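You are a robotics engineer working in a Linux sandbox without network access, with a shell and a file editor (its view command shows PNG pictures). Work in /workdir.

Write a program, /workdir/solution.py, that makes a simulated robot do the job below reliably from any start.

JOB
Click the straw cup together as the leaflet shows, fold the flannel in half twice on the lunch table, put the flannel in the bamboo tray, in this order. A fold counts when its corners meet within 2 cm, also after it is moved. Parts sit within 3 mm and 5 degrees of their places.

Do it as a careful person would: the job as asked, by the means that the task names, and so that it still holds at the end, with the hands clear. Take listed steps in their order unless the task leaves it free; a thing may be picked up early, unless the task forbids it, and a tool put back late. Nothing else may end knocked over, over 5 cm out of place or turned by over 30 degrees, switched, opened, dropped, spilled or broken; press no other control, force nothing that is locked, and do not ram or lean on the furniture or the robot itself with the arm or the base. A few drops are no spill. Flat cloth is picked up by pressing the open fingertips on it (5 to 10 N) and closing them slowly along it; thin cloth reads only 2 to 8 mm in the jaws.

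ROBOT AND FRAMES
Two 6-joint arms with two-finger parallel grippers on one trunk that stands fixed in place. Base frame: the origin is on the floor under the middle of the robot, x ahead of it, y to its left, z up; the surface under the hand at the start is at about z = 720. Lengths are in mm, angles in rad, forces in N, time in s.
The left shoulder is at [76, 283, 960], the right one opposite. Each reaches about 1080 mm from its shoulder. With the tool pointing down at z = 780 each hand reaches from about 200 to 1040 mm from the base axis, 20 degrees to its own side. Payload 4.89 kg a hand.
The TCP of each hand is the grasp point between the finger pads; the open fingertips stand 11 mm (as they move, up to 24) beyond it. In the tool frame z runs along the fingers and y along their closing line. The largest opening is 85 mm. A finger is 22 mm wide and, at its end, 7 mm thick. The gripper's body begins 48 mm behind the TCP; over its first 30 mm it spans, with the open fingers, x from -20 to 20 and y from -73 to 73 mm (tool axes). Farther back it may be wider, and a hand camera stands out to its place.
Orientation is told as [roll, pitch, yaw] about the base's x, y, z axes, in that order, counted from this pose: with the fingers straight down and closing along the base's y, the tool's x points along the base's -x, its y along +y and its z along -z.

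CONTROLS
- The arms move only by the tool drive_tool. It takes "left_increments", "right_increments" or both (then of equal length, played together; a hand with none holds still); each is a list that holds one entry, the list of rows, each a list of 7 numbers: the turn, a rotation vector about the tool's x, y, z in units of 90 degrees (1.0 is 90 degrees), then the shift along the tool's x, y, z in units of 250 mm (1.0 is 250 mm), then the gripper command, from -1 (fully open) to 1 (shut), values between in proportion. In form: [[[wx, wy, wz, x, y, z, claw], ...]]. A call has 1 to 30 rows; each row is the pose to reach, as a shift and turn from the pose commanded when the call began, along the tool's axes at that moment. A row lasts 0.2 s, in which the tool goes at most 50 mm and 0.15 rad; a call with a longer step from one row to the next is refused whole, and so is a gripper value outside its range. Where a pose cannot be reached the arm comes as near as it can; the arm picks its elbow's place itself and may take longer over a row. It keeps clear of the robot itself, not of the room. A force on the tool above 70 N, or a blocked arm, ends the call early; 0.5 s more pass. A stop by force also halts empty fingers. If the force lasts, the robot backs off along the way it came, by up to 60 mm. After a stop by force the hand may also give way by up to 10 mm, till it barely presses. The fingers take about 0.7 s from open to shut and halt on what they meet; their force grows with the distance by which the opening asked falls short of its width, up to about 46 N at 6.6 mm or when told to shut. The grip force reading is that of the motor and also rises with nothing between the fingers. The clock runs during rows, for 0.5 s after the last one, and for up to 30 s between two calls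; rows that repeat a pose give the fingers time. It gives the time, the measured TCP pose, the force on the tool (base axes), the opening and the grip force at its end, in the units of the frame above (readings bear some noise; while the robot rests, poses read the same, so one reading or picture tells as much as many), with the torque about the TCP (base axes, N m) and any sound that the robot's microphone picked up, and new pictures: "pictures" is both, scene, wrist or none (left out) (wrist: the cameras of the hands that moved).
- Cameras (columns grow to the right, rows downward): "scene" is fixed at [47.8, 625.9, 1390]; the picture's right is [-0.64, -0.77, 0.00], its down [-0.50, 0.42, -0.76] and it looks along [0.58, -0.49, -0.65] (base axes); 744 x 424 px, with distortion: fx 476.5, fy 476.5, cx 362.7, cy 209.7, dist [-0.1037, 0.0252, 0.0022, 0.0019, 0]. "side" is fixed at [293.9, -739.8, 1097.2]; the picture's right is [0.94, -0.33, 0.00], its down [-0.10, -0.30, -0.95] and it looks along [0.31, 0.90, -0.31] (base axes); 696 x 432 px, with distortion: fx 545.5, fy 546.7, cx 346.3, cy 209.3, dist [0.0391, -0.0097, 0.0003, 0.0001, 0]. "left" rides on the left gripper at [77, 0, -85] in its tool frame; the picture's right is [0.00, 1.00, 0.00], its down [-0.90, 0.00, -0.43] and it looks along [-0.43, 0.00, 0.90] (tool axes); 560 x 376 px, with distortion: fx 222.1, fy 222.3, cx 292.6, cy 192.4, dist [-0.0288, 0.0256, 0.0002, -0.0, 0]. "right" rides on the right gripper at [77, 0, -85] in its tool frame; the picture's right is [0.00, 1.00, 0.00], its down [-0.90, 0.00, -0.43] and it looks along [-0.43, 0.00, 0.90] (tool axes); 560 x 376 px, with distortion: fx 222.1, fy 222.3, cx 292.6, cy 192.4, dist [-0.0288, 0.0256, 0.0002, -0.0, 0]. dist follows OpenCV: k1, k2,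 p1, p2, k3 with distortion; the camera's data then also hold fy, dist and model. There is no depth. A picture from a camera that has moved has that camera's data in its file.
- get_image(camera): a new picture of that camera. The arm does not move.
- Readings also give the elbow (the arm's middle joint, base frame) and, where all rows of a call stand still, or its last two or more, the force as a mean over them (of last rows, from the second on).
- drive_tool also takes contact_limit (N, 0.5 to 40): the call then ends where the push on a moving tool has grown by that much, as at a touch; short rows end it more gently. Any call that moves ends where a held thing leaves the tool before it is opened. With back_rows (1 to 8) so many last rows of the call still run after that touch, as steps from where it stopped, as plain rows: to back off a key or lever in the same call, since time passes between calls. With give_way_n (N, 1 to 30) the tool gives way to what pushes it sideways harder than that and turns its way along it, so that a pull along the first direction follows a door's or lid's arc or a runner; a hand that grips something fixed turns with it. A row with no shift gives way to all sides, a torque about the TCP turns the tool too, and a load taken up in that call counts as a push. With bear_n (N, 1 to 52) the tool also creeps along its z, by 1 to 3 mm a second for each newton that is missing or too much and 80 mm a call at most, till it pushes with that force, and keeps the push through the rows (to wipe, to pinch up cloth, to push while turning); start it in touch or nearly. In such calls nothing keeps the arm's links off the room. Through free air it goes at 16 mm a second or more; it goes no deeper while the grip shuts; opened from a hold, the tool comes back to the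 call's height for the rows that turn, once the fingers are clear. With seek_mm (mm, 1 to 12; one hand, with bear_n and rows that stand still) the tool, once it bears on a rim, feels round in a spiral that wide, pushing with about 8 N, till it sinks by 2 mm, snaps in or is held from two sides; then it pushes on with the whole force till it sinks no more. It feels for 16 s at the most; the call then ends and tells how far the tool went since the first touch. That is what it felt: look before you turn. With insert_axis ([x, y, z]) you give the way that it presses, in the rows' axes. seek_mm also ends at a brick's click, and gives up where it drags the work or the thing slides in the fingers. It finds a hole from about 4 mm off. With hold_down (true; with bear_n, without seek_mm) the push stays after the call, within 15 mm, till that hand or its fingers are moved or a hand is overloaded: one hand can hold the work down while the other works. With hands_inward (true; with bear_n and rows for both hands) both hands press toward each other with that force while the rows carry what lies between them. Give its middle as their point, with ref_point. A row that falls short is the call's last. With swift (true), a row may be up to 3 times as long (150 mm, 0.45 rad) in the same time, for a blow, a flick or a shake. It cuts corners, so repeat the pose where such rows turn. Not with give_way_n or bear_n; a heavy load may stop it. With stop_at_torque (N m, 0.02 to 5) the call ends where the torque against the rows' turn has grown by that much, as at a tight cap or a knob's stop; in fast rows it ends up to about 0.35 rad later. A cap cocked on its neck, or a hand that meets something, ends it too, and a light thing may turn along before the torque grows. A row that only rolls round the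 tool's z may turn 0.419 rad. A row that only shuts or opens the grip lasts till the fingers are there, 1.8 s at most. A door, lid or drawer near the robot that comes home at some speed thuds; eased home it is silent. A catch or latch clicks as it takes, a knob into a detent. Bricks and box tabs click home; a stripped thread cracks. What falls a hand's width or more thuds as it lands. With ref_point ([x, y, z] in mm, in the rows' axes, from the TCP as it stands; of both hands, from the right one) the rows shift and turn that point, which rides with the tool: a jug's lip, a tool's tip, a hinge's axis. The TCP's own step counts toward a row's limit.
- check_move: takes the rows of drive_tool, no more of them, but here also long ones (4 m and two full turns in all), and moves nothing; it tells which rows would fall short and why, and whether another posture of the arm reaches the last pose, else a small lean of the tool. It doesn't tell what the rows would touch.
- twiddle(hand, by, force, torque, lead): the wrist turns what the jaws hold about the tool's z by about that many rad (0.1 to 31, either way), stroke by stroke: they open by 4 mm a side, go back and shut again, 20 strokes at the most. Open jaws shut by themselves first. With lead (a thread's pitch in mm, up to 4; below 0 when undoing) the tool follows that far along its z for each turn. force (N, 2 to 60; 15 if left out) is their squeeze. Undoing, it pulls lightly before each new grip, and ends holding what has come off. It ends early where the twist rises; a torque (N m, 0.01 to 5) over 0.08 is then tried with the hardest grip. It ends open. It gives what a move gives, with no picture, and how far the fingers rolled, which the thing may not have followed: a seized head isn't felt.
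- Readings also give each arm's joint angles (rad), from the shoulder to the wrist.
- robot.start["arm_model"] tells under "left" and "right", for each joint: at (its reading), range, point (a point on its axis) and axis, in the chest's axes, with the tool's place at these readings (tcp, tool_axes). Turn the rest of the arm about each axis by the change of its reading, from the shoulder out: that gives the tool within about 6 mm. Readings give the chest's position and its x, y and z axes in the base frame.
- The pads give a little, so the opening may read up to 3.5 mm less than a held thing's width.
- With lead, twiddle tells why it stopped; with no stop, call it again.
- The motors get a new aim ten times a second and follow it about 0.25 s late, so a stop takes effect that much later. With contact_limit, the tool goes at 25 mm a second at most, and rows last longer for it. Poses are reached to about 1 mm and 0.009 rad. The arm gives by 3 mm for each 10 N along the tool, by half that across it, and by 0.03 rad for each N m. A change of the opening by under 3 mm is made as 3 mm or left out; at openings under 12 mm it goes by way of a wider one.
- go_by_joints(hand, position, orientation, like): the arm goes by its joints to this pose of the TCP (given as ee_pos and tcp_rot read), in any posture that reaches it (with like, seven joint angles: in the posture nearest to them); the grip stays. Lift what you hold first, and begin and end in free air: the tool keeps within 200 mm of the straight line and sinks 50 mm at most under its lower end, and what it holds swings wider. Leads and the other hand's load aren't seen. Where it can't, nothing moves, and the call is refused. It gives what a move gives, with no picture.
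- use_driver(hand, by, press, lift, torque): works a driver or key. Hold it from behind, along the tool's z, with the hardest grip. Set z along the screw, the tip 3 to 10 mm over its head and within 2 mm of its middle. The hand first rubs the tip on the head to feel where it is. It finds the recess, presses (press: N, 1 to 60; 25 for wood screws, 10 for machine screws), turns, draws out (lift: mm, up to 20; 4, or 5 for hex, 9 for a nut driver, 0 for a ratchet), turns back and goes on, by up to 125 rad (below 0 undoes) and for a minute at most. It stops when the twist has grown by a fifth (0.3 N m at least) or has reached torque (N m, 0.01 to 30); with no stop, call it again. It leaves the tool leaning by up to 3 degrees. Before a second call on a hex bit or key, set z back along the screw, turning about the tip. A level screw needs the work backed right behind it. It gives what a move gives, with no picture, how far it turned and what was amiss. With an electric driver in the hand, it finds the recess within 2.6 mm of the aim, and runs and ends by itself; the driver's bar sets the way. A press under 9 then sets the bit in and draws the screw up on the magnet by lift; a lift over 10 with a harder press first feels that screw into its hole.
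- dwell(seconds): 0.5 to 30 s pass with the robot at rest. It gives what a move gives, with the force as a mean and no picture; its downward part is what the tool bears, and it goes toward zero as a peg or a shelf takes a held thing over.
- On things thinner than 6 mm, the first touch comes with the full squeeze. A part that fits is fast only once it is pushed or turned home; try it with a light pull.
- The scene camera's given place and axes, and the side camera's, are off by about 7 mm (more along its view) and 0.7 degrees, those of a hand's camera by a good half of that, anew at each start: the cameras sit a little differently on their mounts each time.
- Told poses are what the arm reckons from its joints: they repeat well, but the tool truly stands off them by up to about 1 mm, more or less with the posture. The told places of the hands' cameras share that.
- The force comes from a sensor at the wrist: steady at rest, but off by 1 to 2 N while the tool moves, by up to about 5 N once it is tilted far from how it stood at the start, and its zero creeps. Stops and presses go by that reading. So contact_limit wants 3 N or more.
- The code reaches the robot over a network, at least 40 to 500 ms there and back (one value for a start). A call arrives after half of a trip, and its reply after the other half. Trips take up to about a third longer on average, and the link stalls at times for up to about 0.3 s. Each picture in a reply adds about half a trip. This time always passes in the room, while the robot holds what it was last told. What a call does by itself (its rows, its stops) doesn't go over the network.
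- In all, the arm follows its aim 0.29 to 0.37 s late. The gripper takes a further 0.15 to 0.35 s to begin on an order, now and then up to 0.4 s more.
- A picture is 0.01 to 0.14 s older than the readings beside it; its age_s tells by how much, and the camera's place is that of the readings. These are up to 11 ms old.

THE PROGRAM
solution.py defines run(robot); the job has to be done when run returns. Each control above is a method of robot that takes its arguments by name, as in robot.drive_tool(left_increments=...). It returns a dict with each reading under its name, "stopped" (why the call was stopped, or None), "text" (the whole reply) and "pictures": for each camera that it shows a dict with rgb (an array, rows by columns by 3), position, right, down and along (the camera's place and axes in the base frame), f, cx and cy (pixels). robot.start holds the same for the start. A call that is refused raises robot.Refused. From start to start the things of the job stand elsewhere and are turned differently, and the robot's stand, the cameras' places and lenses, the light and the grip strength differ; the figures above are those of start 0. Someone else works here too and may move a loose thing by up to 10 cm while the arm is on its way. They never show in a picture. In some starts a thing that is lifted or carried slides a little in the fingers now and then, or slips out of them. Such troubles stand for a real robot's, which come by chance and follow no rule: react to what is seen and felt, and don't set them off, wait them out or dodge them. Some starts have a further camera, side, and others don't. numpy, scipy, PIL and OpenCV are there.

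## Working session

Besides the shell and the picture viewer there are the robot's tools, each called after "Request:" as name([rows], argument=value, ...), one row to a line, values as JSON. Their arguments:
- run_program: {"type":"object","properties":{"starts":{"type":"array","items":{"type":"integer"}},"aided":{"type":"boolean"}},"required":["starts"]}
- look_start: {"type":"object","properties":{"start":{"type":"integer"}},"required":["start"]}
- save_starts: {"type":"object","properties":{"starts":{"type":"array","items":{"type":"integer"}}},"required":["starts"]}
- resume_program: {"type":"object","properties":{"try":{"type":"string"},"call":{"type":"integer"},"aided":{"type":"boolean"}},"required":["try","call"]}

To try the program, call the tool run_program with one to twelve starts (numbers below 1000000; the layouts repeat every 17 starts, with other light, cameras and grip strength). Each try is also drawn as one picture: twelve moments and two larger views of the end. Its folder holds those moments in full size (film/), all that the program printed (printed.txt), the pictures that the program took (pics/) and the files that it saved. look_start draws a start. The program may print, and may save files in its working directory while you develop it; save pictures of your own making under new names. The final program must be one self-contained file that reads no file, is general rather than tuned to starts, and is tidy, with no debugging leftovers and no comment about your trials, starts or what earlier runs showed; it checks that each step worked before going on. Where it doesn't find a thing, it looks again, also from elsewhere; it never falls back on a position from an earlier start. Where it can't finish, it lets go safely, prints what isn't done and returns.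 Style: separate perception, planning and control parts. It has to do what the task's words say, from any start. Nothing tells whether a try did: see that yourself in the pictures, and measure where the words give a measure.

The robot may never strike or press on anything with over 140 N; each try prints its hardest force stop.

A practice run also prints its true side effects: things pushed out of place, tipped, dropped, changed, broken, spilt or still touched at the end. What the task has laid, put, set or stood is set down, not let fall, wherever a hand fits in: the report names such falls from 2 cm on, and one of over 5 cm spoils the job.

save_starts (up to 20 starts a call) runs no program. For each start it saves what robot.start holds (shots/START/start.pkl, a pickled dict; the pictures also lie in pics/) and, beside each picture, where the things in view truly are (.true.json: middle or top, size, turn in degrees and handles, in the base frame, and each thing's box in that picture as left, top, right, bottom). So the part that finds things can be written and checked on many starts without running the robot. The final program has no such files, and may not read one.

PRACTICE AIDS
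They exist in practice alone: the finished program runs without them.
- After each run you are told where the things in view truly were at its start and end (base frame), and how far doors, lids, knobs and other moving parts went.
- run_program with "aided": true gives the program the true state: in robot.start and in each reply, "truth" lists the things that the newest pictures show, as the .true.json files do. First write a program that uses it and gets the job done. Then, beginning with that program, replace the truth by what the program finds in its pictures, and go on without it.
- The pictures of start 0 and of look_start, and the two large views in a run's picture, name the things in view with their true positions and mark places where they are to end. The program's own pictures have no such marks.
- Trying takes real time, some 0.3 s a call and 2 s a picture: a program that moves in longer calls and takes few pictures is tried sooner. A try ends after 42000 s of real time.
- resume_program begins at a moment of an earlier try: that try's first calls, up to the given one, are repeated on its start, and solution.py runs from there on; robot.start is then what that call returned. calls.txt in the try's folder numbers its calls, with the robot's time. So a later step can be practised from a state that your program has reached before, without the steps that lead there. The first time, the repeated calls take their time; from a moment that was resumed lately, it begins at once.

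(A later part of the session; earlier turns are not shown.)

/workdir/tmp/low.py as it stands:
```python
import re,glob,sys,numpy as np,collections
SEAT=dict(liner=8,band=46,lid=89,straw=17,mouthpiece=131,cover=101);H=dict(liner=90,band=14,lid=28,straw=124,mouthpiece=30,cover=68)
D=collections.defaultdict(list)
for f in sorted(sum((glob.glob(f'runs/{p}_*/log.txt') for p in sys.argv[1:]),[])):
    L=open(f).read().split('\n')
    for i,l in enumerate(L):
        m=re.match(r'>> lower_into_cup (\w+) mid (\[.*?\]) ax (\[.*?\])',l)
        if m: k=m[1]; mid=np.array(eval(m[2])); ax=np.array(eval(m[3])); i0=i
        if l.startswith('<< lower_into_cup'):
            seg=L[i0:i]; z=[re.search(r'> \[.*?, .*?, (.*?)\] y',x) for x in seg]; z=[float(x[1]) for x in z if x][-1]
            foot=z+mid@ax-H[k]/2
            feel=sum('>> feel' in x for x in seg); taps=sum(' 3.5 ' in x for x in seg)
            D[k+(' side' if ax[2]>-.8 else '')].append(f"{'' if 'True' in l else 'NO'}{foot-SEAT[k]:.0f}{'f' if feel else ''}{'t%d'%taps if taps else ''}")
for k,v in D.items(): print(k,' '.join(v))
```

Request:
run_program(starts=[455,456,457,458,459,460,461,462,463,464,465,466], aided=true)

```text
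start 455: the program ran to its end; ended at 837 s after 329 calls; force stops 0; side effects: none; picture: runs/059_start455/film.png
truly, at the start (base frame, mm): two-handled cup holder middle [603.0, -72.0, 756.0], turned 84.0 degrees; white cup liner middle [640.0, -217.0, 773.0], turned -90.0 degrees; purple name band middle [637.0, -313.0, 735.0], turned -90.0 degrees; blue straw middle [645.0, -390.0, 790.0], turned -90.0 degrees; yellow cup lid middle [550.0, -220.0, 742.0], turned -90.0 degrees; pink mouthpiece middle [545.0, -305.0, 743.0], turned -90.0 degrees; green straw cover middle [550.0, -375.0, 762.0], turned -90.0 degrees; flannel middle [595.0, 145.0, 738.0], its own corners [[499.0, 157.0, 723.0], [582.0, 83.0, 723.0], [771.0, 177.0, 723.0], [561.0, 252.0, 725.0]], 38% lying open; lunch table top [750.0, 50.0, 720.0], turned -180.0 degrees; cloth tray top [535.0, 386.0, 725.0], turned -96.0 degrees; bamboo tray middle [535.0, 386.0, 729.0], turned -96.0 degrees; cup parts board middle [595.0, -295.0, 742.0], turned -90.0 degrees
truly, at the end (base frame, mm): two-handled cup holder middle [449.0, -470.0, 756.0], turned 91.0 degrees; white cup liner middle [449.0, -471.0, 773.0], turned 165.0 degrees; purple name band middle [448.0, -471.0, 773.0], turned -74.0 degrees; blue straw middle [449.0, -470.0, 799.0], turned -148.0 degrees; yellow cup lid middle [449.0, -471.0, 823.0], turned -75.0 degrees; pink mouthpiece middle [546.0, -305.0, 743.0], turned -90.0 degrees; green straw cover middle [551.0, -375.0, 762.0], turned -90.0 degrees; flannel middle [595.0, 145.0, 738.0], its own corners [[499.0, 157.0, 723.0], [582.0, 83.0, 723.0], [771.0, 177.0, 723.0], [561.0, 252.0, 725.0]], 38% lying open; lunch table top [750.0, 50.0, 720.0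], turned -180.0 degrees; cloth tray top [535.0, 386.0, 725.0], turned -96.0 degrees; bamboo tray middle [535.0, 386.0, 729.0], turned -96.0 degrees; cup parts board middle [596.0, -295.0, 742.0], turned -90.0 degrees

start 456: the program ran to its end; ended at 685 s after 293 calls; force stops 0; side effects: none; picture: runs/059_start456/film.png
truly, at the start (base frame, mm): two-handled cup holder middle [623.0, -137.0, 756.0], turned 17.0 degrees; white cup liner middle [640.0, -267.0, 773.0], turned -90.0 degrees; purple name band middle [637.0, -363.0, 735.0], turned -90.0 degrees; blue straw middle [645.0, -440.0, 790.0], turned -90.0 degrees; yellow cup lid middle [550.0, -270.0, 742.0], turned -90.0 degrees; pink mouthpiece middle [699.0, -269.0, 728.0], turned -23.0 degrees; green straw cover middle [550.0, -425.0, 762.0], turned -90.0 degrees; flannel middle [596.0, 94.0, 739.0], its own corners [[500.0, 107.0, 723.0], [582.0, 33.0, 723.0], [770.0, 128.0, 723.0], [566.0, 199.0, 724.0]], 36% lying open; lunch table top [750.0, 0.0, 720.0], turned 180.0 degrees; cloth tray top [584.0, 306.0, 725.0], turned -105.0 degrees; cup parts board middle [595.0, -345.0, 742.0], turned -90.0 degrees; bamboo tray middle [584.0, 306.0, 729.0], turned -105.0 degrees; straw cup leaflet middle [914.0, 86.0, 853.0], turned -83.0 degrees
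truly, at the end (base frame, mm): two-handled cup holder middle [448.0, -521.0, 756.0], turned 89.0 degrees; white cup liner middle [448.0, -521.0, 773.0], turned 162.0 degrees; purple name band middle [448.0, -521.0, 773.0], turned -73.0 degrees; blue straw middle [447.0, -521.0, 799.0], turned -121.0 degrees; yellow cup lid middle [448.0, -521.0, 823.0], turned -83.0 degrees; pink mouthpiece middle [699.0, -269.0, 728.0], turned -23.0 degrees; green straw cover middle [550.0, -425.0, 762.0], turned -90.0 degrees; flannel middle [596.0, 94.0, 739.0], its own corners [[500.0, 107.0, 723.0], [582.0, 33.0, 723.0], [770.0, 128.0, 723.0], [566.0, 199.0, 724.0]], 36% lying open; lunch table top [750.0, 0.0, 720.0], turned 180.0 degrees; cloth tray top [584.0, 306.0, 725.0], turned -105.0 degrees; cup parts board middle [595.0, -345.0, 742.0], turned -90.0 degrees; bamboo tray middle [584.0, 306.0, 729.0], turned -105.0 degrees

start 457: the program ran to its end; ended at 674 s after 312 calls; force stops 0; side effects: none; picture: runs/059_start457/film.png
truly, at the start (base frame, mm): two-handled cup holder middle [709.0, -54.0, 756.0], turned 176.0 degrees; white cup liner middle [690.0, -167.0, 773.0], turned -90.0 degrees; purple name band middle [687.0, -263.0, 735.0], turned -90.0 degrees; blue straw middle [695.0, -340.0, 790.0], turned -90.0 degrees; yellow cup lid middle [600.0, -170.0, 742.0], turned -90.0 degrees; pink mouthpiece middle [595.0, -255.0, 743.0], turned -90.0 degrees; green straw cover middle [600.0, -325.0, 762.0], turned -90.0 degrees; flannel middle [645.0, 195.0, 739.0], its own corners [[550.0, 207.0, 723.0], [632.0, 133.0, 723.0], [819.0, 223.0, 723.0], [607.0, 297.0, 740.0]], 36% lying open; lunch table top [800.0, 100.0, 720.0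], turned 180.0 degrees; cloth tray top [599.0, 415.0, 725.0], turned -111.0 degrees; cup parts board middle [645.0, -245.0, 742.0], turned -90.0 degrees; bamboo tray middle [599.0, 415.0, 729.0], turned -111.0 degrees
truly, at the end (base frame, mm): two-handled cup holder middle [496.0, -421.0, 756.0], turned 89.0 degrees; white cup liner middle [497.0, -420.0, 773.0], turned -2.0 degrees; purple name band middle [497.0, -420.0, 773.0], turned -70.0 degrees; blue straw middle [496.0, -420.0, 799.0], turned -110.0 degrees; yellow cup lid middle [497.0, -420.0, 823.0], turned -63.0 degrees; pink mouthpiece middle [595.0, -255.0, 743.0], turned -90.0 degrees; green straw cover middle [600.0, -325.0, 762.0], turned -90.0 degrees; flannel middle [645.0, 195.0, 739.0], its own corners [[550.0, 207.0, 723.0], [632.0, 133.0, 723.0], [819.0, 223.0, 723.0], [607.0, 297.0, 740.0]], 36% lying open; lunch table top [800.0, 100.0, 720.0], turned 180.0 degrees; cloth tray top [599.0, 415.0, 725.0], turned -111.0 degrees; cup parts board middle [645.0, -245.0, 742.0], turned -90.0 degrees; bamboo tray middle [599.0, 415.0, 729.0], turned -111.0 degrees

start 458: the program ran to its end; ended at 854 s after 339 calls; force stops 0; side effects: none; picture: runs/059_start458/film.png
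truly, at the start (base frame, mm): two-handled cup holder middle [776.0, -101.0, 756.0], turned -129.0 degrees; white cup liner middle [755.0, -272.0, 773.0], turned -96.0 degrees; purple name band middle [742.0, -367.0, 735.0], turned -96.0 degrees; blue straw middle [742.0, -444.0, 790.0], turned -96.0 degrees; yellow cup lid middle [666.0, -265.0, 742.0], turned -96.0 degrees; pink mouthpiece middle [651.0, -349.0, 743.0], turned -96.0 degrees; green straw cover middle [649.0, -419.0, 762.0], turned -96.0 degrees; flannel middle [695.0, 95.0, 738.0], its own corners [[599.0, 107.0, 723.0], [682.0, 33.0, 723.0], [871.0, 127.0, 723.0], [661.0, 202.0, 725.0]], 38% lying open; lunch table top [850.0, 0.0, 720.0], turned -180.0 degrees; cloth tray top [653.0, 338.0, 725.0], turned -57.0 degrees; cup parts board middle [702.0, -344.0, 742.0], turned -96.0 degrees; bamboo tray middle [653.0, 338.0, 729.0], turned -57.0 degrees
truly, at the end (base frame, mm): two-handled cup holder middle [548.0, -526.0, 756.0], turned -90.0 degrees; white cup liner middle [549.0, -526.0, 773.0], turned 157.0 degrees; purple name band middle [548.0, -526.0, 773.0], turned -73.0 degrees; blue straw middle [549.0, -525.0, 799.0], turned -143.0 degrees; yellow cup lid middle [549.0, -526.0, 823.0], turned -83.0 degrees; pink mouthpiece middle [652.0, -349.0, 743.0], turned -96.0 degrees; green straw cover middle [649.0, -415.0, 762.0], turned -96.0 degrees; flannel middle [695.0, 95.0, 738.0], its own corners [[599.0, 107.0, 723.0], [682.0, 33.0, 723.0], [871.0, 127.0, 723.0], [661.0, 202.0, 725.0]], 38% lying open; lunch table top [850.0, 0.0, 720.0], turned -180.0 degrees; cloth tray top [653.0, 338.0, 725.0], turned -57.0 degrees; bamboo tray middle [653.0, 338.0, 729.0], turned -57.0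 degrees; cup parts board middle [702.0, -344.0, 742.0], turned -96.0 degrees

start 459: the program ran to its end; ended at 534 s after 242 calls; force stops 0; side effects: none; picture: runs/059_start459/film.png
truly, at the start (base frame, mm): two-handled cup holder middle [649.0, -45.0, 756.0], turned -11.0 degrees; white cup liner middle [646.0, -169.0, 773.0], turned -93.0 degrees; purple name band middle [639.0, -264.0, 735.0], turned -93.0 degrees; blue straw middle [644.0, -342.0, 790.0], turned -93.0 degrees; yellow cup lid middle [556.0, -168.0, 742.0], turned -93.0 degrees; pink mouthpiece middle [548.0, -252.0, 743.0], turned -93.0 degrees; green straw cover middle [549.0, -322.0, 762.0], turned -93.0 degrees; flannel middle [595.0, 195.0, 738.0], its own corners [[499.0, 207.0, 723.0], [582.0, 133.0, 723.0], [771.0, 226.0, 723.0], [561.0, 301.0, 725.0]], 38% lying open; lunch table top [750.0, 100.0, 720.0], turned 180.0 degrees; cloth tray top [519.0, 421.0, 725.0], turned -70.0 degrees; cup parts board middle [598.0, -245.0, 742.0], turned -93.0 degrees; straw cup leaflet middle [914.0, 163.0, 853.0], turned -75.0 degrees; bamboo tray middle [519.0, 421.0, 729.0], turned -70.0 degrees
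truly, at the end (base frame, mm): two-handled cup holder middle [447.0, -425.0, 756.0], turned -91.0 degrees; white cup liner middle [446.0, -425.0, 773.0], turned 177.0 degrees; purple name band middle [446.0, -425.0, 773.0], turned -74.0 degrees; blue straw middle [446.0, -425.0, 799.0], turned 48.0 degrees; yellow cup lid middle [446.0, -425.0, 823.0], turned -66.0 degrees; pink mouthpiece middle [548.0, -252.0, 743.0], turned -93.0 degrees; green straw cover middle [549.0, -322.0, 762.0], turned -93.0 degrees; flannel middle [595.0, 195.0, 738.0], its own corners [[499.0, 207.0, 723.0], [582.0, 133.0, 723.0], [771.0, 226.0, 723.0], [561.0, 301.0, 725.0]], 38% lying open; lunch table top [750.0, 100.0, 720.0], turned 180.0 degrees; cloth tray top [519.0, 421.0, 725.0], turned -70.0 degrees; cup parts board middle [598.0, -245.0, 742.0], turned -93.0 degrees; bamboo tray middle [519.0, 421.0, 729.0], turned -70.0 degrees

start 460: the program ran to its end; ended at 734 s after 318 calls; force stops 0; side effects: none; picture: runs/059_start460/film.png
truly, at the start (base frame, mm): two-handled cup holder middle [673.0, -20.0, 756.0], turned 111.0 degrees; white cup liner middle [690.0, -167.0, 773.0], turned -90.0 degrees; purple name band middle [687.0, -263.0, 735.0], turned -90.0 degrees; blue straw middle [695.0, -340.0, 790.0], turned -90.0 degrees; yellow cup lid middle [600.0, -170.0, 742.0], turned -90.0 degrees; pink mouthpiece middle [595.0, -255.0, 743.0], turned -90.0 degrees; green straw cover middle [600.0, -325.0, 762.0], turned -90.0 degrees; flannel middle [645.0, 195.0, 738.0], its own corners [[549.0, 207.0, 723.0], [632.0, 133.0, 723.0], [821.0, 226.0, 723.0], [611.0, 301.0, 725.0]], 38% lying open; lunch table top [800.0, 100.0,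 720.0], turned 180.0 degrees; cloth tray top [665.0, 436.0, 725.0], turned -86.0 degrees; cup parts board middle [645.0, -245.0, 742.0], turned -90.0 degrees; bamboo tray middle [665.0, 436.0, 729.0], turned -86.0 degrees
truly, at the end (base frame, mm): two-handled cup holder middle [496.0, -424.0, 756.0], turned 89.0 degrees; white cup liner middle [497.0, -423.0, 773.0], turned -180.0 degrees; purple name band middle [497.0, -423.0, 773.0], turned -77.0 degrees; blue straw middle [497.0, -424.0, 799.0], turned 136.0 degrees; yellow cup lid middle [497.0, -423.0, 823.0], turned -68.0 degrees; pink mouthpiece middle [595.0, -255.0, 743.0], turned -90.0 degrees; green straw cover middle [595.0, -323.0, 762.0], turned -89.0 degrees; flannel middle [645.0, 195.0, 738.0], its own corners [[549.0, 207.0, 723.0], [632.0, 133.0, 723.0], [821.0, 226.0, 723.0], [611.0, 301.0, 725.0]], 38% lying open; lunch table top [800.0, 100.0, 720.0], turned 180.0 degrees; cloth tray top [665.0, 436.0, 725.0], turned -86.0 degrees; cup parts board middle [645.0, -245.0, 742.0], turned -90.0 degrees; bamboo tray middle [665.0, 436.0, 729.0], turned -86.0 degrees

start 461: the program ran to its end; ended at 525 s after 241 calls; force stops 0; side effects: none; picture: runs/059_start461/film.png
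truly, at the start (base frame, mm): two-handled cup holder middle [623.0, -55.0, 756.0], turned -2.0 degrees; white cup liner middle [590.0, -217.0, 773.0], turned -90.0 degrees; purple name band middle [587.0, -313.0, 735.0], turned -90.0 degrees; blue straw middle [595.0, -390.0, 790.0], turned -90.0 degrees; yellow cup lid middle [500.0, -220.0, 742.0], turned -90.0 degrees; pink mouthpiece middle [495.0, -305.0, 743.0], turned -90.0 degrees; green straw cover middle [500.0, -375.0, 762.0], turned -90.0 degrees; flannel middle [545.0, 143.0, 740.0], its own corners [[450.0, 157.0, 723.0], [532.0, 83.0, 723.0], [719.0, 176.0, 723.0], [507.0, 241.0, 757.0]], 35% lying open; lunch table top [700.0, 50.0, 720.0], turned 180.0 degrees; cloth tray top [563.0, 322.0, 725.0], turned -93.0 degrees; cup parts board middle [545.0, -295.0, 742.0], turned -90.0 degrees; straw cup leaflet middle [868.0, 147.0, 853.0], turned -104.0 degrees; bamboo tray middle [563.0, 322.0, 729.0], turned -93.0 degrees
truly, at the end (base frame, mm): two-handled cup holder middle [400.0, -472.0, 756.0], turned -90.0 degrees; white cup liner middle [401.0, -472.0, 773.0], turned -15.0 degrees; purple name band middle [400.0, -471.0, 773.0], turned -75.0 degrees; blue straw middle [401.0, -472.0, 799.0], turned 3.0 degrees; yellow cup lid middle [401.0, -472.0, 823.0], turned -80.0 degrees; pink mouthpiece middle [495.0, -305.0, 743.0], turned -90.0 degrees; green straw cover middle [500.0, -375.0, 762.0], turned -90.0 degrees; flannel middle [545.0, 143.0, 740.0], its own corners [[450.0, 157.0, 723.0], [532.0, 83.0, 723.0], [719.0, 176.0, 723.0], [507.0, 241.0, 757.0]], 35% lying open; lunch table top [700.0, 50.0, 720.0], turned 180.0 degrees; cloth tray top [563.0, 322.0, 725.0], turned -93.0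 degrees; cup parts board middle [545.0, -295.0, 742.0], turned -90.0 degrees; bamboo tray middle [563.0, 322.0, 729.0], turned -93.0 degrees; straw cup leaflet middle [868.0, 147.0, 853.0], turned -104.0 degrees

start 462: the program ran to its end; ended at 655 s after 268 calls; force stops 0; side effects: none; picture: runs/059_start462/film.png
truly, at the start (base frame, mm): two-handled cup holder middle [764.0, -62.0, 756.0], turned -139.0 degrees; white cup liner middle [761.0, -222.0, 773.0], turned -95.0 degrees; purple name band middle [750.0, -317.0, 735.0], turned -95.0 degrees; blue straw middle [752.0, -395.0, 790.0], turned -95.0 degrees; yellow cup lid middle [671.0, -218.0, 742.0], turned -95.0 degrees; pink mouthpiece middle [659.0, -302.0, 743.0], turned -95.0 degrees; green straw cover middle [658.0, -372.0, 762.0], turned -95.0 degrees; flannel middle [695.0, 145.0, 738.0], its own corners [[599.0, 157.0, 723.0], [682.0, 83.0, 723.0], [871.0, 176.0, 723.0], [661.0, 251.0, 725.0]], 38% lying open; lunch table top [850.0, 50.0, 720.0], turned 180.0 degrees; cloth tray top [612.0, 354.0, 725.0], turned -65.0 degrees; bamboo tray middle [612.0, 354.0, 729.0], turned -65.0 degrees; cup parts board middle [710.0, -296.0, 742.0], turned -95.0 degrees
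truly, at the end (base frame, mm): two-handled cup holder middle [549.0, -476.0, 756.0], turned -90.0 degrees; white cup liner middle [551.0, -476.0, 773.0], turned 180.0 degrees; purple name band middle [551.0, -476.0, 773.0], turned 107.0 degrees; blue straw middle [550.0, -476.0, 799.0], turned -103.0 degrees; yellow cup lid middle [551.0, -476.0, 823.0], turned -77.0 degrees; pink mouthpiece middle [659.0, -302.0, 743.0], turned -95.0 degrees; green straw cover middle [658.0, -372.0, 762.0], turned -95.0 degrees; flannel middle [695.0, 145.0, 738.0], its own corners [[599.0, 157.0, 723.0], [682.0, 83.0, 723.0], [871.0, 176.0, 723.0], [661.0, 251.0, 725.0]], 38% lying open; lunch table top [850.0, 50.0, 720.0], turned 180.0 degrees; cloth tray top [612.0, 354.0, 725.0], turned -65.0 degrees; bamboo tray middle [612.0, 354.0, 729.0], turned -65.0 degrees; cup parts board middle [710.0, -296.0, 742.0], turned -95.0 degrees

start 463: the program ran to its end; ended at 617 s after 283 calls; force stops 0; side effects: none; picture: runs/059_start463/film.png
truly, at the start (base frame, mm): two-handled cup holder middle [733.0, -114.0, 756.0], turned 162.0 degrees; white cup liner middle [740.0, -267.0, 773.0], turned -90.0 degrees; purple name band middle [737.0, -363.0, 735.0], turned -90.0 degrees; blue straw middle [745.0, -440.0, 790.0], turned -90.0 degrees; yellow cup lid middle [650.0, -270.0, 742.0], turned -90.0 degrees; pink mouthpiece middle [586.0, -273.0, 728.0], turned -20.0 degrees; green straw cover middle [650.0, -425.0, 762.0], turned -90.0 degrees; flannel middle [695.0, 95.0, 738.0], its own corners [[599.0, 107.0, 723.0], [682.0, 33.0, 723.0], [871.0, 126.0, 723.0], [661.0, 201.0, 725.0]], 38% lying open; lunch table top [850.0, 0.0, 720.0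], turned 180.0 degrees; cloth tray top [611.0, 342.0, 725.0], turned -60.0 degrees; cup parts board middle [695.0, -345.0, 742.0], turned -90.0 degrees; bamboo tray middle [611.0, 342.0, 729.0], turned -60.0 degrees
truly, at the end (base frame, mm): two-handled cup holder middle [546.0, -519.0, 756.0], turned 90.0 degrees; white cup liner middle [547.0, -519.0, 773.0], turned 166.0 degrees; purple name band middle [547.0, -519.0, 773.0], turned -4.0 degrees; blue straw middle [547.0, -519.0, 799.0], turned 149.0 degrees; yellow cup lid middle [547.0, -519.0, 823.0], turned -80.0 degrees; pink mouthpiece middle [586.0, -273.0, 728.0], turned -20.0 degrees; green straw cover middle [650.0, -425.0, 762.0], turned -90.0 degrees; flannel middle [695.0, 95.0, 738.0], its own corners [[599.0, 107.0, 723.0], [682.0, 33.0, 723.0], [871.0, 126.0, 723.0], [661.0, 201.0, 725.0]], 38% lying open; lunch table top [850.0, 0.0, 720.0], turned 180.0 degrees; cloth tray top [611.0, 342.0, 725.0], turned -60.0 degrees; bamboo tray middle [611.0, 342.0, 729.0], turned -60.0 degrees; cup parts board middle [695.0, -345.0, 742.0], turned -90.0 degrees

start 464: the program ran to its end; ended at 616 s after 261 calls; force stops 0; side effects: none; picture: runs/059_start464/film.png
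truly, at the start (base frame, mm): two-handled cup holder middle [703.0, -32.0, 756.0], turned 85.0 degrees; white cup liner middle [746.0, -168.0, 773.0], turned -94.0 degrees; purple name band middle [736.0, -263.0, 735.0], turned -94.0 degrees; blue straw middle [739.0, -341.0, 790.0], turned -94.0 degrees; yellow cup lid middle [656.0, -165.0, 742.0], turned -94.0 degrees; pink mouthpiece middle [645.0, -249.0, 743.0], turned -94.0 degrees; green straw cover middle [645.0, -319.0, 762.0], turned -94.0 degrees; flannel middle [696.0, 194.0, 739.0], its own corners [[600.0, 207.0, 723.0], [682.0, 133.0, 723.0], [871.0, 224.0, 723.0], [663.0, 288.0, 757.0]], 36% lying open; lunch table top [850.0, 100.0, 720.0], turned 180.0 degrees; cloth tray top [705.0, 381.0, 725.0], turned -86.0 degrees; cup parts board middle [696.0, -243.0, 742.0], turned -94.0 degrees; bamboo tray middle [705.0, 381.0, 729.0], turned -86.0 degrees
truly, at the end (base frame, mm): two-handled cup holder middle [545.0, -425.0, 756.0], turned 93.0 degrees; white cup liner middle [547.0, -425.0, 773.0], turned -178.0 degrees; purple name band middle [546.0, -425.0, 773.0], turned -69.0 degrees; blue straw middle [547.0, -425.0, 799.0], turned -160.0 degrees; yellow cup lid middle [547.0, -425.0, 823.0], turned -76.0 degrees; pink mouthpiece middle [645.0, -249.0, 743.0], turned -94.0 degrees; green straw cover middle [645.0, -319.0, 762.0], turned -94.0 degrees; flannel middle [696.0, 194.0, 739.0], its own corners [[600.0, 207.0, 723.0], [682.0, 133.0, 723.0], [871.0, 224.0, 723.0], [663.0, 288.0, 757.0]], 36% lying open; lunch table top [850.0, 100.0, 720.0], turned 180.0 degrees; cloth tray top [705.0, 381.0, 725.0], turned -86.0 degrees; cup parts board middle [696.0, -243.0, 742.0], turned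 -94.0 degrees; bamboo tray middle [705.0, 381.0, 729.0], turned -86.0 degrees

start 465: the program ran to its end; ended at 1073 s after 323 calls; force stops 0; side effects: none; picture: runs/059_start465/film.png
truly, at the start (base frame, mm): two-handled cup holder middle [713.0, -18.0, 756.0], turned 83.0 degrees; white cup liner middle [745.0, -168.0, 773.0], turned -84.0 degrees; purple name band middle [751.0, -263.0, 735.0], turned -84.0 degrees; blue straw middle [767.0, -339.0, 790.0], turned -84.0 degrees; yellow cup lid middle [656.0, -179.0, 742.0], turned -84.0 degrees; pink mouthpiece middle [577.0, -191.0, 728.0], turned -60.0 degrees; green straw cover middle [671.0, -334.0, 762.0], turned -84.0 degrees; flannel middle [695.0, 195.0, 738.0], its own corners [[599.0, 207.0, 723.0], [682.0, 133.0, 723.0], [871.0, 226.0, 723.0], [665.0, 300.0, 724.0]], 37% lying open; lunch table top [850.0, 100.0, 720.0], turned 180.0 degrees; cloth tray top [651.0, 406.0, 725.0], turned -83.0 degrees; bamboo tray middle [651.0, 406.0, 729.0], turned -83.0 degrees; cup parts board middle [708.0, -250.0, 742.0], turned -84.0 degrees
truly, at the end (base frame, mm): two-handled cup holder middle [546.0, -425.0, 756.0], turned 88.0 degrees; white cup liner middle [546.0, -425.0, 773.0], turned -161.0 degrees; purple name band middle [546.0, -425.0, 773.0], turned -11.0 degrees; blue straw middle [646.0, -386.0, 726.0], turned 87.0 degrees; yellow cup lid middle [546.0, -425.0, 823.0], turned -107.0 degrees; pink mouthpiece middle [577.0, -191.0, 728.0], turned -60.0 degrees; green straw cover middle [671.0, -334.0, 762.0], turned -84.0 degrees; flannel middle [695.0, 195.0, 738.0], its own corners [[599.0, 207.0, 723.0], [682.0, 133.0, 723.0], [871.0, 226.0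, 723.0], [665.0, 300.0, 724.0]], 37% lying open; lunch table top [850.0, 100.0, 720.0], turned 180.0 degrees; cloth tray top [651.0, 406.0, 725.0], turned -83.0 degrees; cup parts board middle [708.0, -250.0, 742.0], turned -84.0 degrees; bamboo tray middle [651.0, 406.0, 729.0], turned -83.0 degrees
Not done: click the cup together (the straw does not stay where it is seen).

start 466: the program ran to its end; ended at 639 s after 272 calls; force stops 0; side effects: none; picture: runs/059_start466/film.png
truly, at the start (base frame, mm): two-handled cup holder middle [690.0, -163.0, 756.0], turned 174.0 degrees; white cup liner middle [690.0, -317.0, 773.0], turned -90.0 degrees; purple name band middle [731.0, -418.0, 734.0], turned -90.0 degrees; blue straw middle [695.0, -490.0, 790.0], turned -90.0 degrees; yellow cup lid middle [600.0, -320.0, 742.0], turned -90.0 degrees; pink mouthpiece middle [755.0, -325.0, 728.0], turned -67.0 degrees; green straw cover middle [600.0, -475.0, 762.0], turned -90.0 degrees; flannel middle [646.0, 39.0, 741.0], its own corners [[523.0, 43.0, 729.0], [632.0, -13.0, 723.0], [795.0, 11.0, 724.0], [627.0, 156.0, 728.0]], 34% lying open; lunch table top [800.0, -50.0, 720.0], turned -180.0 degrees; cloth tray top [647.0, 211.0, 725.0], turned -78.0 degrees; bamboo tray middle [647.0, 211.0, 729.0], turned -78.0 degrees; cup parts board middle [645.0, -395.0, 742.0], turned -90.0 degrees
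truly, at the end (base frame, mm): two-handled cup holder middle [500.0, -571.0, 756.0], turned 91.0 degrees; white cup liner middle [500.0, -572.0, 773.0], turned -18.0 degrees; purple name band middle [499.0, -571.0, 773.0], turned 11.0 degrees; blue straw middle [500.0, -572.0, 799.0], turned -22.0 degrees; yellow cup lid middle [500.0, -572.0, 823.0], turned -81.0 degrees; pink mouthpiece middle [755.0, -325.0, 728.0], turned -67.0 degrees; green straw cover middle [600.0, -475.0, 762.0], turned -90.0 degrees; flannel middle [646.0, 39.0, 741.0], its own corners [[523.0, 43.0, 729.0], [632.0, -13.0, 723.0], [795.0, 11.0, 724.0], [627.0, 156.0, 728.0]], 34% lying open; lunch table top [800.0, -50.0, 720.0], turned -180.0 degrees; cloth tray top [647.0, 211.0, 725.0], turned -78.0 degrees; cup parts board middle [645.0, -395.0, 742.0], turned -90.0 degrees; bamboo tray middle [647.0, 211.0, 729.0], turned -78.0 degrees
```

```bash
cd /workdir; bash tmp/sum.sh 059; python3 tmp/low.py 059; grep -c RESULT runs/059_*/log.txt | tr '\n' ' '
```

```text
== 059_start455 REAL 1255  mount [-3.6, 0.15, -5.27, -0.18, 0.01, 0.05] table 720.0
   |liner |band |lid snap thud DROP stock |straw t88 top thud DROP stock |straw t83 aside t88 stock t88 stock t88 stock [423:the straw does not stay where it is seen] stock |straw t88 thud, [471:the straw has slipped out of the fingers] stock |straw t90 stock t90 tap tap top thud DROP stock |straw t88 tap tap tap tap tap top
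== 059_start456 REAL 1085  mount [-0.97, -0.04, 1.82, -0.19, 0.13, 0.08] table 720.0
   [61:the holder has slipped out of the fingers] stock |liner ag0.35li |band |lid ag0.33li snap thud DROP stock |straw tap thud DROP stock |straw t88 tap tap tap tap tap tap tap tap tap top thud DROP stock |straw t88 [481:the straw has slipped out of the fingers] stock |straw t88 [529:the straw has slipped out of the fingers] stock |straw t88 top
== 059_start457 REAL 1107  mount [5.08, 1.63, -3.62, -0.2, -0.09, -0.11] table 720.0
   |liner |band |lid snap thud DROP stock |straw t88 tap tap tap tap tap top thud DROP stock |straw t92 tap tap tap tap tap tap top thud DROP stock |straw t88 aside t88 tap tap tap tap tap tap tap tap tap tap tap tap tap tap tap top
== 059_start458 REAL 1279  mount [-1.15, 1.88, -11.5, -0.07, 0.01, 0.01] table 720.0
   [58:the holder has slipped out of the fingers] stock |liner |band |lid snap thud DROP stock |straw t88 stock t88 stock t88 aside t88 tap tap top thud DROP stock |straw t88 aside thud stock t88 aside t88 thud [514:the straw has slipped out of the fingers] stock |straw t88 top thud DROP stock |straw t88 top
== 059_start459 REAL 875  mount [-2.27, -2.18, -1.59, 0.18, -0.04, -0.0] table 720.0
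   |liner ag0.44li |band |lid snap thud DROP stock |straw t88 top thud DROP stock |straw t88 top thud DROP stock |straw t88 top
== 059_start460 REAL 1146  mount [-0.82, -0.09, 3.36, -0.42, -0.37, -0.16] table 720.0
   |liner ag0.35li |band seek |lid snap thud DROP stock |straw t83 aside t88 top thud DROP stock |straw t88 [368:the straw has slipped out of the fingers] stock |straw t88 top thud DROP stock |straw t88 aside thud stock t88 aside t88 stock t88 top
== 059_start461 REAL 894  mount [3.03, -0.43, -1.42, 0.36, 0.07, -0.01] table 720.0
   |liner |band |lid snap thud DROP stock |straw t88 tap tap tap tap tap tap top thud DROP stock |straw t88 top thud DROP stock |straw tap
== 059_start462 REAL 1050  mount [1.29, 0.94, -1.34, -0.18, -0.19, -0.05] table 720.0
   |liner |band [130:the band has slipped out of the fingers] stock |band |lid snap thud DROP stock |straw t88 top thud DROP stock |straw t88 top thud DROP stock |straw t88 aside t88 top
== 059_start463 REAL 1000  mount [1.09, 0.45, 4.1, -0.06, 0.01, -0.01] table 720.0
   [59:the holder has slipped out of the fingers] stock |liner ag0.40li |band |lid snap thud DROP stock |straw t88 tap tap tap tap tap top thud DROP stock |straw t88 tap top thud DROP stock |straw t88 top
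== 059_start464 REAL 995  mount [-1.83, -1.99, -5.88, 0.29, -0.0, 0.0] table 720.0
   |liner |band |lid ag0.38li seek snap thud DROP stock |straw t88 aside t88 tap tap tap top thud DROP stock |straw t88 aside t88 top thud DROP stock |straw tap
== 059_start465 REAL 1530  mount [1.84, -1.32, -2.3, -0.5, -0.02, -0.05] table 720.0
   |liner ag0.37li |band |lid ag0.29li snap thud DROP stock |straw t88 top thud DROP stock |straw t88 stock t88 stock t88 stock [429:the straw does not stay where it is seen] stock |straw t88 stock t88 stock t88 stock [538:the straw does not stay where it is seen] stock |straw t88 stock t88 stock t88 stock [647:the straw does not stay where it is seen] stock |straw t88 stock t88 stock t88 stock [756:the straw does not stay where it is seen] stock |straw t88 stock t88 stock t88 stock [865:the straw does not stay where it is seen]
== 059_start466 REAL 1040  mount [-1.84, 4.54, 3.52, -0.24, -0.57, -0.25] table 720.0
   |liner |band t13 |lid snap thud DROP stock |straw t92 tap tap tap tap tap top thud DROP stock |straw t88 tap tap tap tap top thud DROP stock |straw t88 tap tap top
liner 0 -0 -1 0 -1 0 0 -0 -0 -1 -1 -0
band 0 -1 0 0 0 -4f 0 -2 -0 0 -0 -0
lid 2 0 -0 -0 0 3 1 1 1 -0f -0 2
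straw side -1t1 0t3 -1t6 0t10 1t1 -1t6 0t7 0t16 1t3 2t1 -0t1 0t1 1t1 1t1 -1t1 0t1 -1t1 0t7 0t1 -1t1 1t1 1t1 -5t6 -3t2 0t1 1t4 1t1 1t1 -1t6 -1t5 -0t3
straw -1t2 0t2 -0t2
runs/059_start455/log.txt:3 runs/059_start456/log.txt:3 runs/059_start457/log.txt:3 runs/059_start458/log.txt:3 runs/059_start459/log.txt:3 runs/059_start460/log.txt:3 runs/059_start461/log.txt:3 runs/059_start462/log.txt:3 runs/059_start463/log.txt:3 runs/059_start464/log.txt:3 runs/059_start465/log.txt:1 runs/059_start466/log.txt:3 
```

```bash
cd /workdir; sed -n 335,375p runs/059_start465/log.txt | cut -c1-230; echo; for s in 455 458 460; do grep -n "AGREE.*straw\| 6 stopped" runs/059_start$s/log.txt | cut -c1-200; done
```

```text
   EDGE 446.0 -404.0 board Rect([707.7, -251.0, 8.0] 5.0) [708.0, -250.0, 742.0] mount [1.84, -1.32, -2.3, -0.5, -0.02, -0.05] table 720.0
   SEEN holder mid [546.1, -425.7, 23.0] ax [0.0, 0.0, 1.0] ERR [0.1, -0.7, 0.0] tilt 0/0
   SEEN mouthpiece mid [576.2, -190.2, 5.3] ax [0.449, -0.851, 0.273] ERR [-0.8, 0.8, -2.7] tilt 74/102
   SEEN cover mid [670.9, -334.5, 40.6] ax [0.028, -0.01, 1.0] ERR [-0.1, -0.5, -1.4] tilt 2/0
   SEEN liner mid [546.1, -425.7, 53.0] ax [0.0, 0.0, 1.0] ERR [0.1, -0.7, 0.0] tilt 0/0
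   SEEN band mid [546.1, -425.7, 53.0] ax [0.0, 0.0, 1.0] ERR [0.1, -0.7, 0.0] tilt 0/0
   SEEN lid mid [546.1, -425.7, 103.0] ax [0.0, 0.0, 1.0] ERR [0.1, -0.7, 0.0] tilt 0/0
   SEEN straw mid [646.6, -387.0, 5.8] ax [-0.994, 0.1, 0.041] ERR [0.6, -1.0, -0.2] tilt 88/88
>> add straw
   438.9 r n1 [650.9, -294.2, 245.0] > [650.6, -293.6, 244.7] y100 l0 F[0.6, -0.6, -0.1] g85.3/0.0  
>> sight_cup lid . 24
   441.9 r n10 [532.2, -349.9, 159.0] > [531.8, -349.6, 158.9] y100 l0 F[0.5, -0.8, -0.4] g85.3/0.0 wrist  
<< sight_cup  .
   SEEN lid mid [546.3, -425.4, 103.0] ax [0.0, 0.0, 1.0] ERR [0.3, -0.4, 0.0] tilt 0/0
>> pick_up straw
>> reach_for straw
>> look_closely straw
   447.0 r n19 [695.6, -349.7, 116.9] > [695.2, -350.1, 116.1] y-6 l0 F[0.2, -0.4, -0.2] g60.0/0.0 wrist  
   449.4 r n6 [687.2, -433.3, 116.9] > [686.3, -433.7, 116.7] y-6 l0 F[0.0, -0.2, -0.3] g60.3/0.0 wrist  
   451.8 r n6 [646.6, -387.0, 116.9] > [646.4, -387.1, 116.7] y-6 l0 F[0.2, -0.6, 0.4] g60.3/0.1 wrist  
<< search straw straw mid [646.7, -386.5, 6.1] ax [-0.994, 0.1, 0.046] ERR [0.7, -0.5, 0.1] tilt 87/88
<< look_closely  straw mid [646.7, -386.5, 6.1] ax [-0.994, 0.1, 0.046] ERR [0.7, -0.5, 0.1] tilt 87/88
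   455.6 r n8 [499.4, -371.7, 166.9] > [498.5, -371.8, 167.2] y-6 l32 F[0.1, -1.6, 0.8] g33.9/0.1  
   458.9 r n30 [577.9, -379.6, 40.8] > [525.0, -374.5, 124.3] y-6 l32 F[-0.1, -1.5, 0.8] g33.9/0.0 6 stopped in row 12 (right hand): the force on the tool changed by as much as 
   460.4 r n2 [499.4, -371.7, 166.9] > [499.1, -371.7, 167.2] y-6 l32 F[0.1, -1.6, 0.7] g33.9/0.1  
>> take_stock
   464.6 r n16 [657.1, -326.4, 245.0] > [656.3, -326.5, 246.0] y-79 l0 F[-0.2, -0.7, -0.4] g85.3/0.0 wrist  
   469.0 r n16 [671.2, -305.9, 245.0] > [671.3, -305.6, 245.9] y11 l0 F[-0.1, -0.9, 0.1] g85.3/0.1 wrist  
   473.4 r n16 [650.7, -291.8, 245.0] > [650.6, -292.0, 245.9] y101 l0 F[0.1, -0.5, -0.3] g85.3/0.0 wrist  
<< search_seated lid lid mid [545.8, -425.8, 103.0] ax [0.0, 0.0, 1.0] ERR [-0.2, -0.8, 0.0] tilt 0/0
<< search straw straw mid [646.5, -386.9, 6.7] ax [-0.994, 0.1, 0.048] ERR [0.5, -0.9, 0.7] tilt 87/88
<< search mouthpiece mouthpiece mid [575.2, -189.4, 5.5] ax [-0.301, 0.898, -0.321] ERR [-1.8, 1.6, -2.5] tilt 109/102
<< search cover cover mid [671.7, -335.4, 40.3] ax [-0.006, 0.011, 1.0] ERR [0.7, -1.4, -1.7] tilt 1/0
<< find_rectangle (., ., .) Rect([709.8, -251.3, 8.0] 5.0)
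   EDGE 446.0 -404.0 board Rect([709.8, -251.3, 8.0] 5.0) [708.0, -250.0, 742.0] mount [1.84, -1.32, -2.3, -0.5, -0.02, -0.05] table 720.0
   SEEN holder mid [545.8, -425.8, 23.0] ax [0.0, 0.0, 1.0] ERR [-0.2, -0.8, 0.0] tilt 0/0
   SEEN mouthpiece mid [575.2, -189.4, 5.5] ax [-0.301, 0.898, -0.321] ERR [-1.8, 1.6, -2.5] tilt 109/102
   SEEN cover mid [671.7, -335.4, 40.3] ax [-0.006, 0.011, 1.0] ERR [0.7, -1.4, -1.7] tilt 1/0
   SEEN liner mid [545.8, -425.8, 53.0] ax [0.0, 0.0, 1.0] ERR [-0.2, -0.8, 0.0] tilt 0/0
   SEEN band mid [545.8, -425.8, 53.0] ax [0.0, 0.0, 1.0] ERR [-0.2, -0.8, 0.0] tilt 0/0
   SEEN lid mid [545.8, -425.8, 103.0] ax [0.0, 0.0, 1.0] ERR [-0.2, -0.8, 0.0] tilt 0/0

190:   AGREE 0.86 straw mid [644.5, -389.6, 70.0] ax [-0.008, -0.001, 1.0] ERR [-0.5, 0.4, 0.0] tilt 0/0
237:   AGREE 0.81 straw mid [510.9, -511.6, 7.0] ax [-0.507, -0.861, 0.043] ERR [-1.1, 0.4, 1.0] tilt 88/88
334:   AGREE 0.95 straw mid [580.2, -426.0, 12.1] ax [0.72, 0.681, 0.134] ERR [0.2, -0.0, 1.1] tilt 82/83
463:   AGREE 0.75 straw mid [517.3, -82.1, 7.4] ax [-0.999, -0.016, 0.047] ERR [-2.7, -0.1, 1.4] tilt 87/88
509:   605.1 r n25 [493.7, -317.3, 28.3] > [493.7, -318.0, 29.5] y38 l22 F[-0.7, 0.2, 1.8] g27.2/0.1 6 stopped in row 25 (right hand): the force on the tool changed by as much as 
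537:   AGREE 0.78 straw mid [535.7, -284.0, 12.8] ax [-0.786, -0.618, 0.008] ERR [-2.3, -1.0, 0.8] tilt 90/90
632:   AGREE 0.96 straw mid [625.9, -480.3, 7.2] ax [0.646, -0.762, 0.045] ERR [-0.1, -0.3, 1.2] tilt 87/88
233:   AGREE 0.86 straw mid [740.5, -444.1, 70.0] ax [-0.011, 0.001, 1.0] ERR [-1.5, -0.1, 0.0] tilt 1/0
277:   313.8 r n30 [613.2, -482.9, 32.8] > [590.8, -484.8, 88.9] y4 l22 F[1.0, 0.4, -1.0] g27.2/0.1 6 stopped in row 20 (right hand): the force on the tool changed by as much as 
303:   347.7 r n30 [614.9, -482.7, 28.3] > [590.0, -484.5, 90.6] y4 l22 F[0.7, 0.3, -0.2] g34.5/0.5 6 stopped in row 19 (right hand): the force on the tool changed by as much as 
331:   AGREE 0.88 straw mid [671.8, -478.2, 6.3] ax [-0.996, -0.073, 0.05] ERR [-1.2, 0.8, 0.3] tilt 87/88
348:   AGREE 0.75 straw mid [674.0, -123.2, 6.5] ax [-0.999, -0.001, 0.046] ERR [-2.0, 0.8, 0.5] tilt 87/88
449:   AGREE 0.86 straw mid [629.6, -494.9, 6.9] ax [-0.625, 0.778, 0.059] ERR [-1.4, 0.1, 0.9] tilt 87/88
489:   AGREE 0.84 straw mid [639.2, -509.9, 7.3] ax [-0.614, 0.787, 0.065] ERR [-0.8, 0.1, 1.3] tilt 86/88
506:   AGREE 0.74 straw mid [617.9, -124.5, 6.6] ax [-0.999, 0.001, 0.045] ERR [-2.1, 0.5, 0.6] tilt 87/88
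554:   AGREE 0.75 straw mid [654.6, -195.4, 6.8] ax [-0.964, 0.262, 0.045] ERR [-2.4, 0.6, 0.8] tilt 87/88
650:   AGREE 0.58 straw mid [716.7, -556.5, 7.3] ax [-0.07, -0.996, 0.048] ERR [-1.3, -1.5, 1.3] tilt 87/88
200:   AGREE 0.79 straw mid [695.4, -339.5, 70.0] ax [-0.012, 0.001, 1.0] ERR [0.4, 0.5, 0.0] tilt 1/0
246:   AGREE 0.95 straw mid [601.7, -362.7, 11.7] ax [0.494, 0.862, 0.116] ERR [0.7, 2.3, 0.7] tilt 83/83
265:   AGREE 0.70 straw mid [573.2, -51.8, 7.3] ax [-0.693, -0.719, 0.045] ERR [-1.8, -0.8, 1.3] tilt 87/88
359:   AGREE 0.83 straw mid [596.9, -473.7, 6.9] ax [-0.303, -0.952, 0.045] ERR [-0.1, 0.3, 0.9] tilt 87/88
408:   AGREE 0.75 straw mid [635.1, -480.6, 7.5] ax [-0.134, -0.99, 0.046] ERR [0.1, -0.6, 1.5] tilt 87/88
505:   AGREE 0.71 straw mid [575.0, -448.4, 7.1] ax [-0.65, -0.758, 0.057] ERR [0.0, 0.6, 1.1] tilt 87/88
545:   AGREE 0.70 straw mid [584.4, -425.8, 7.4] ax [-0.644, -0.763, 0.06] ERR [0.4, 1.2, 1.4] tilt 87/88
589:   AGREE 0.71 straw mid [570.1, -30.6, 6.9] ax [-0.999, 0.003, 0.039] ERR [-0.9, 0.4, 0.9] tilt 88/88
```

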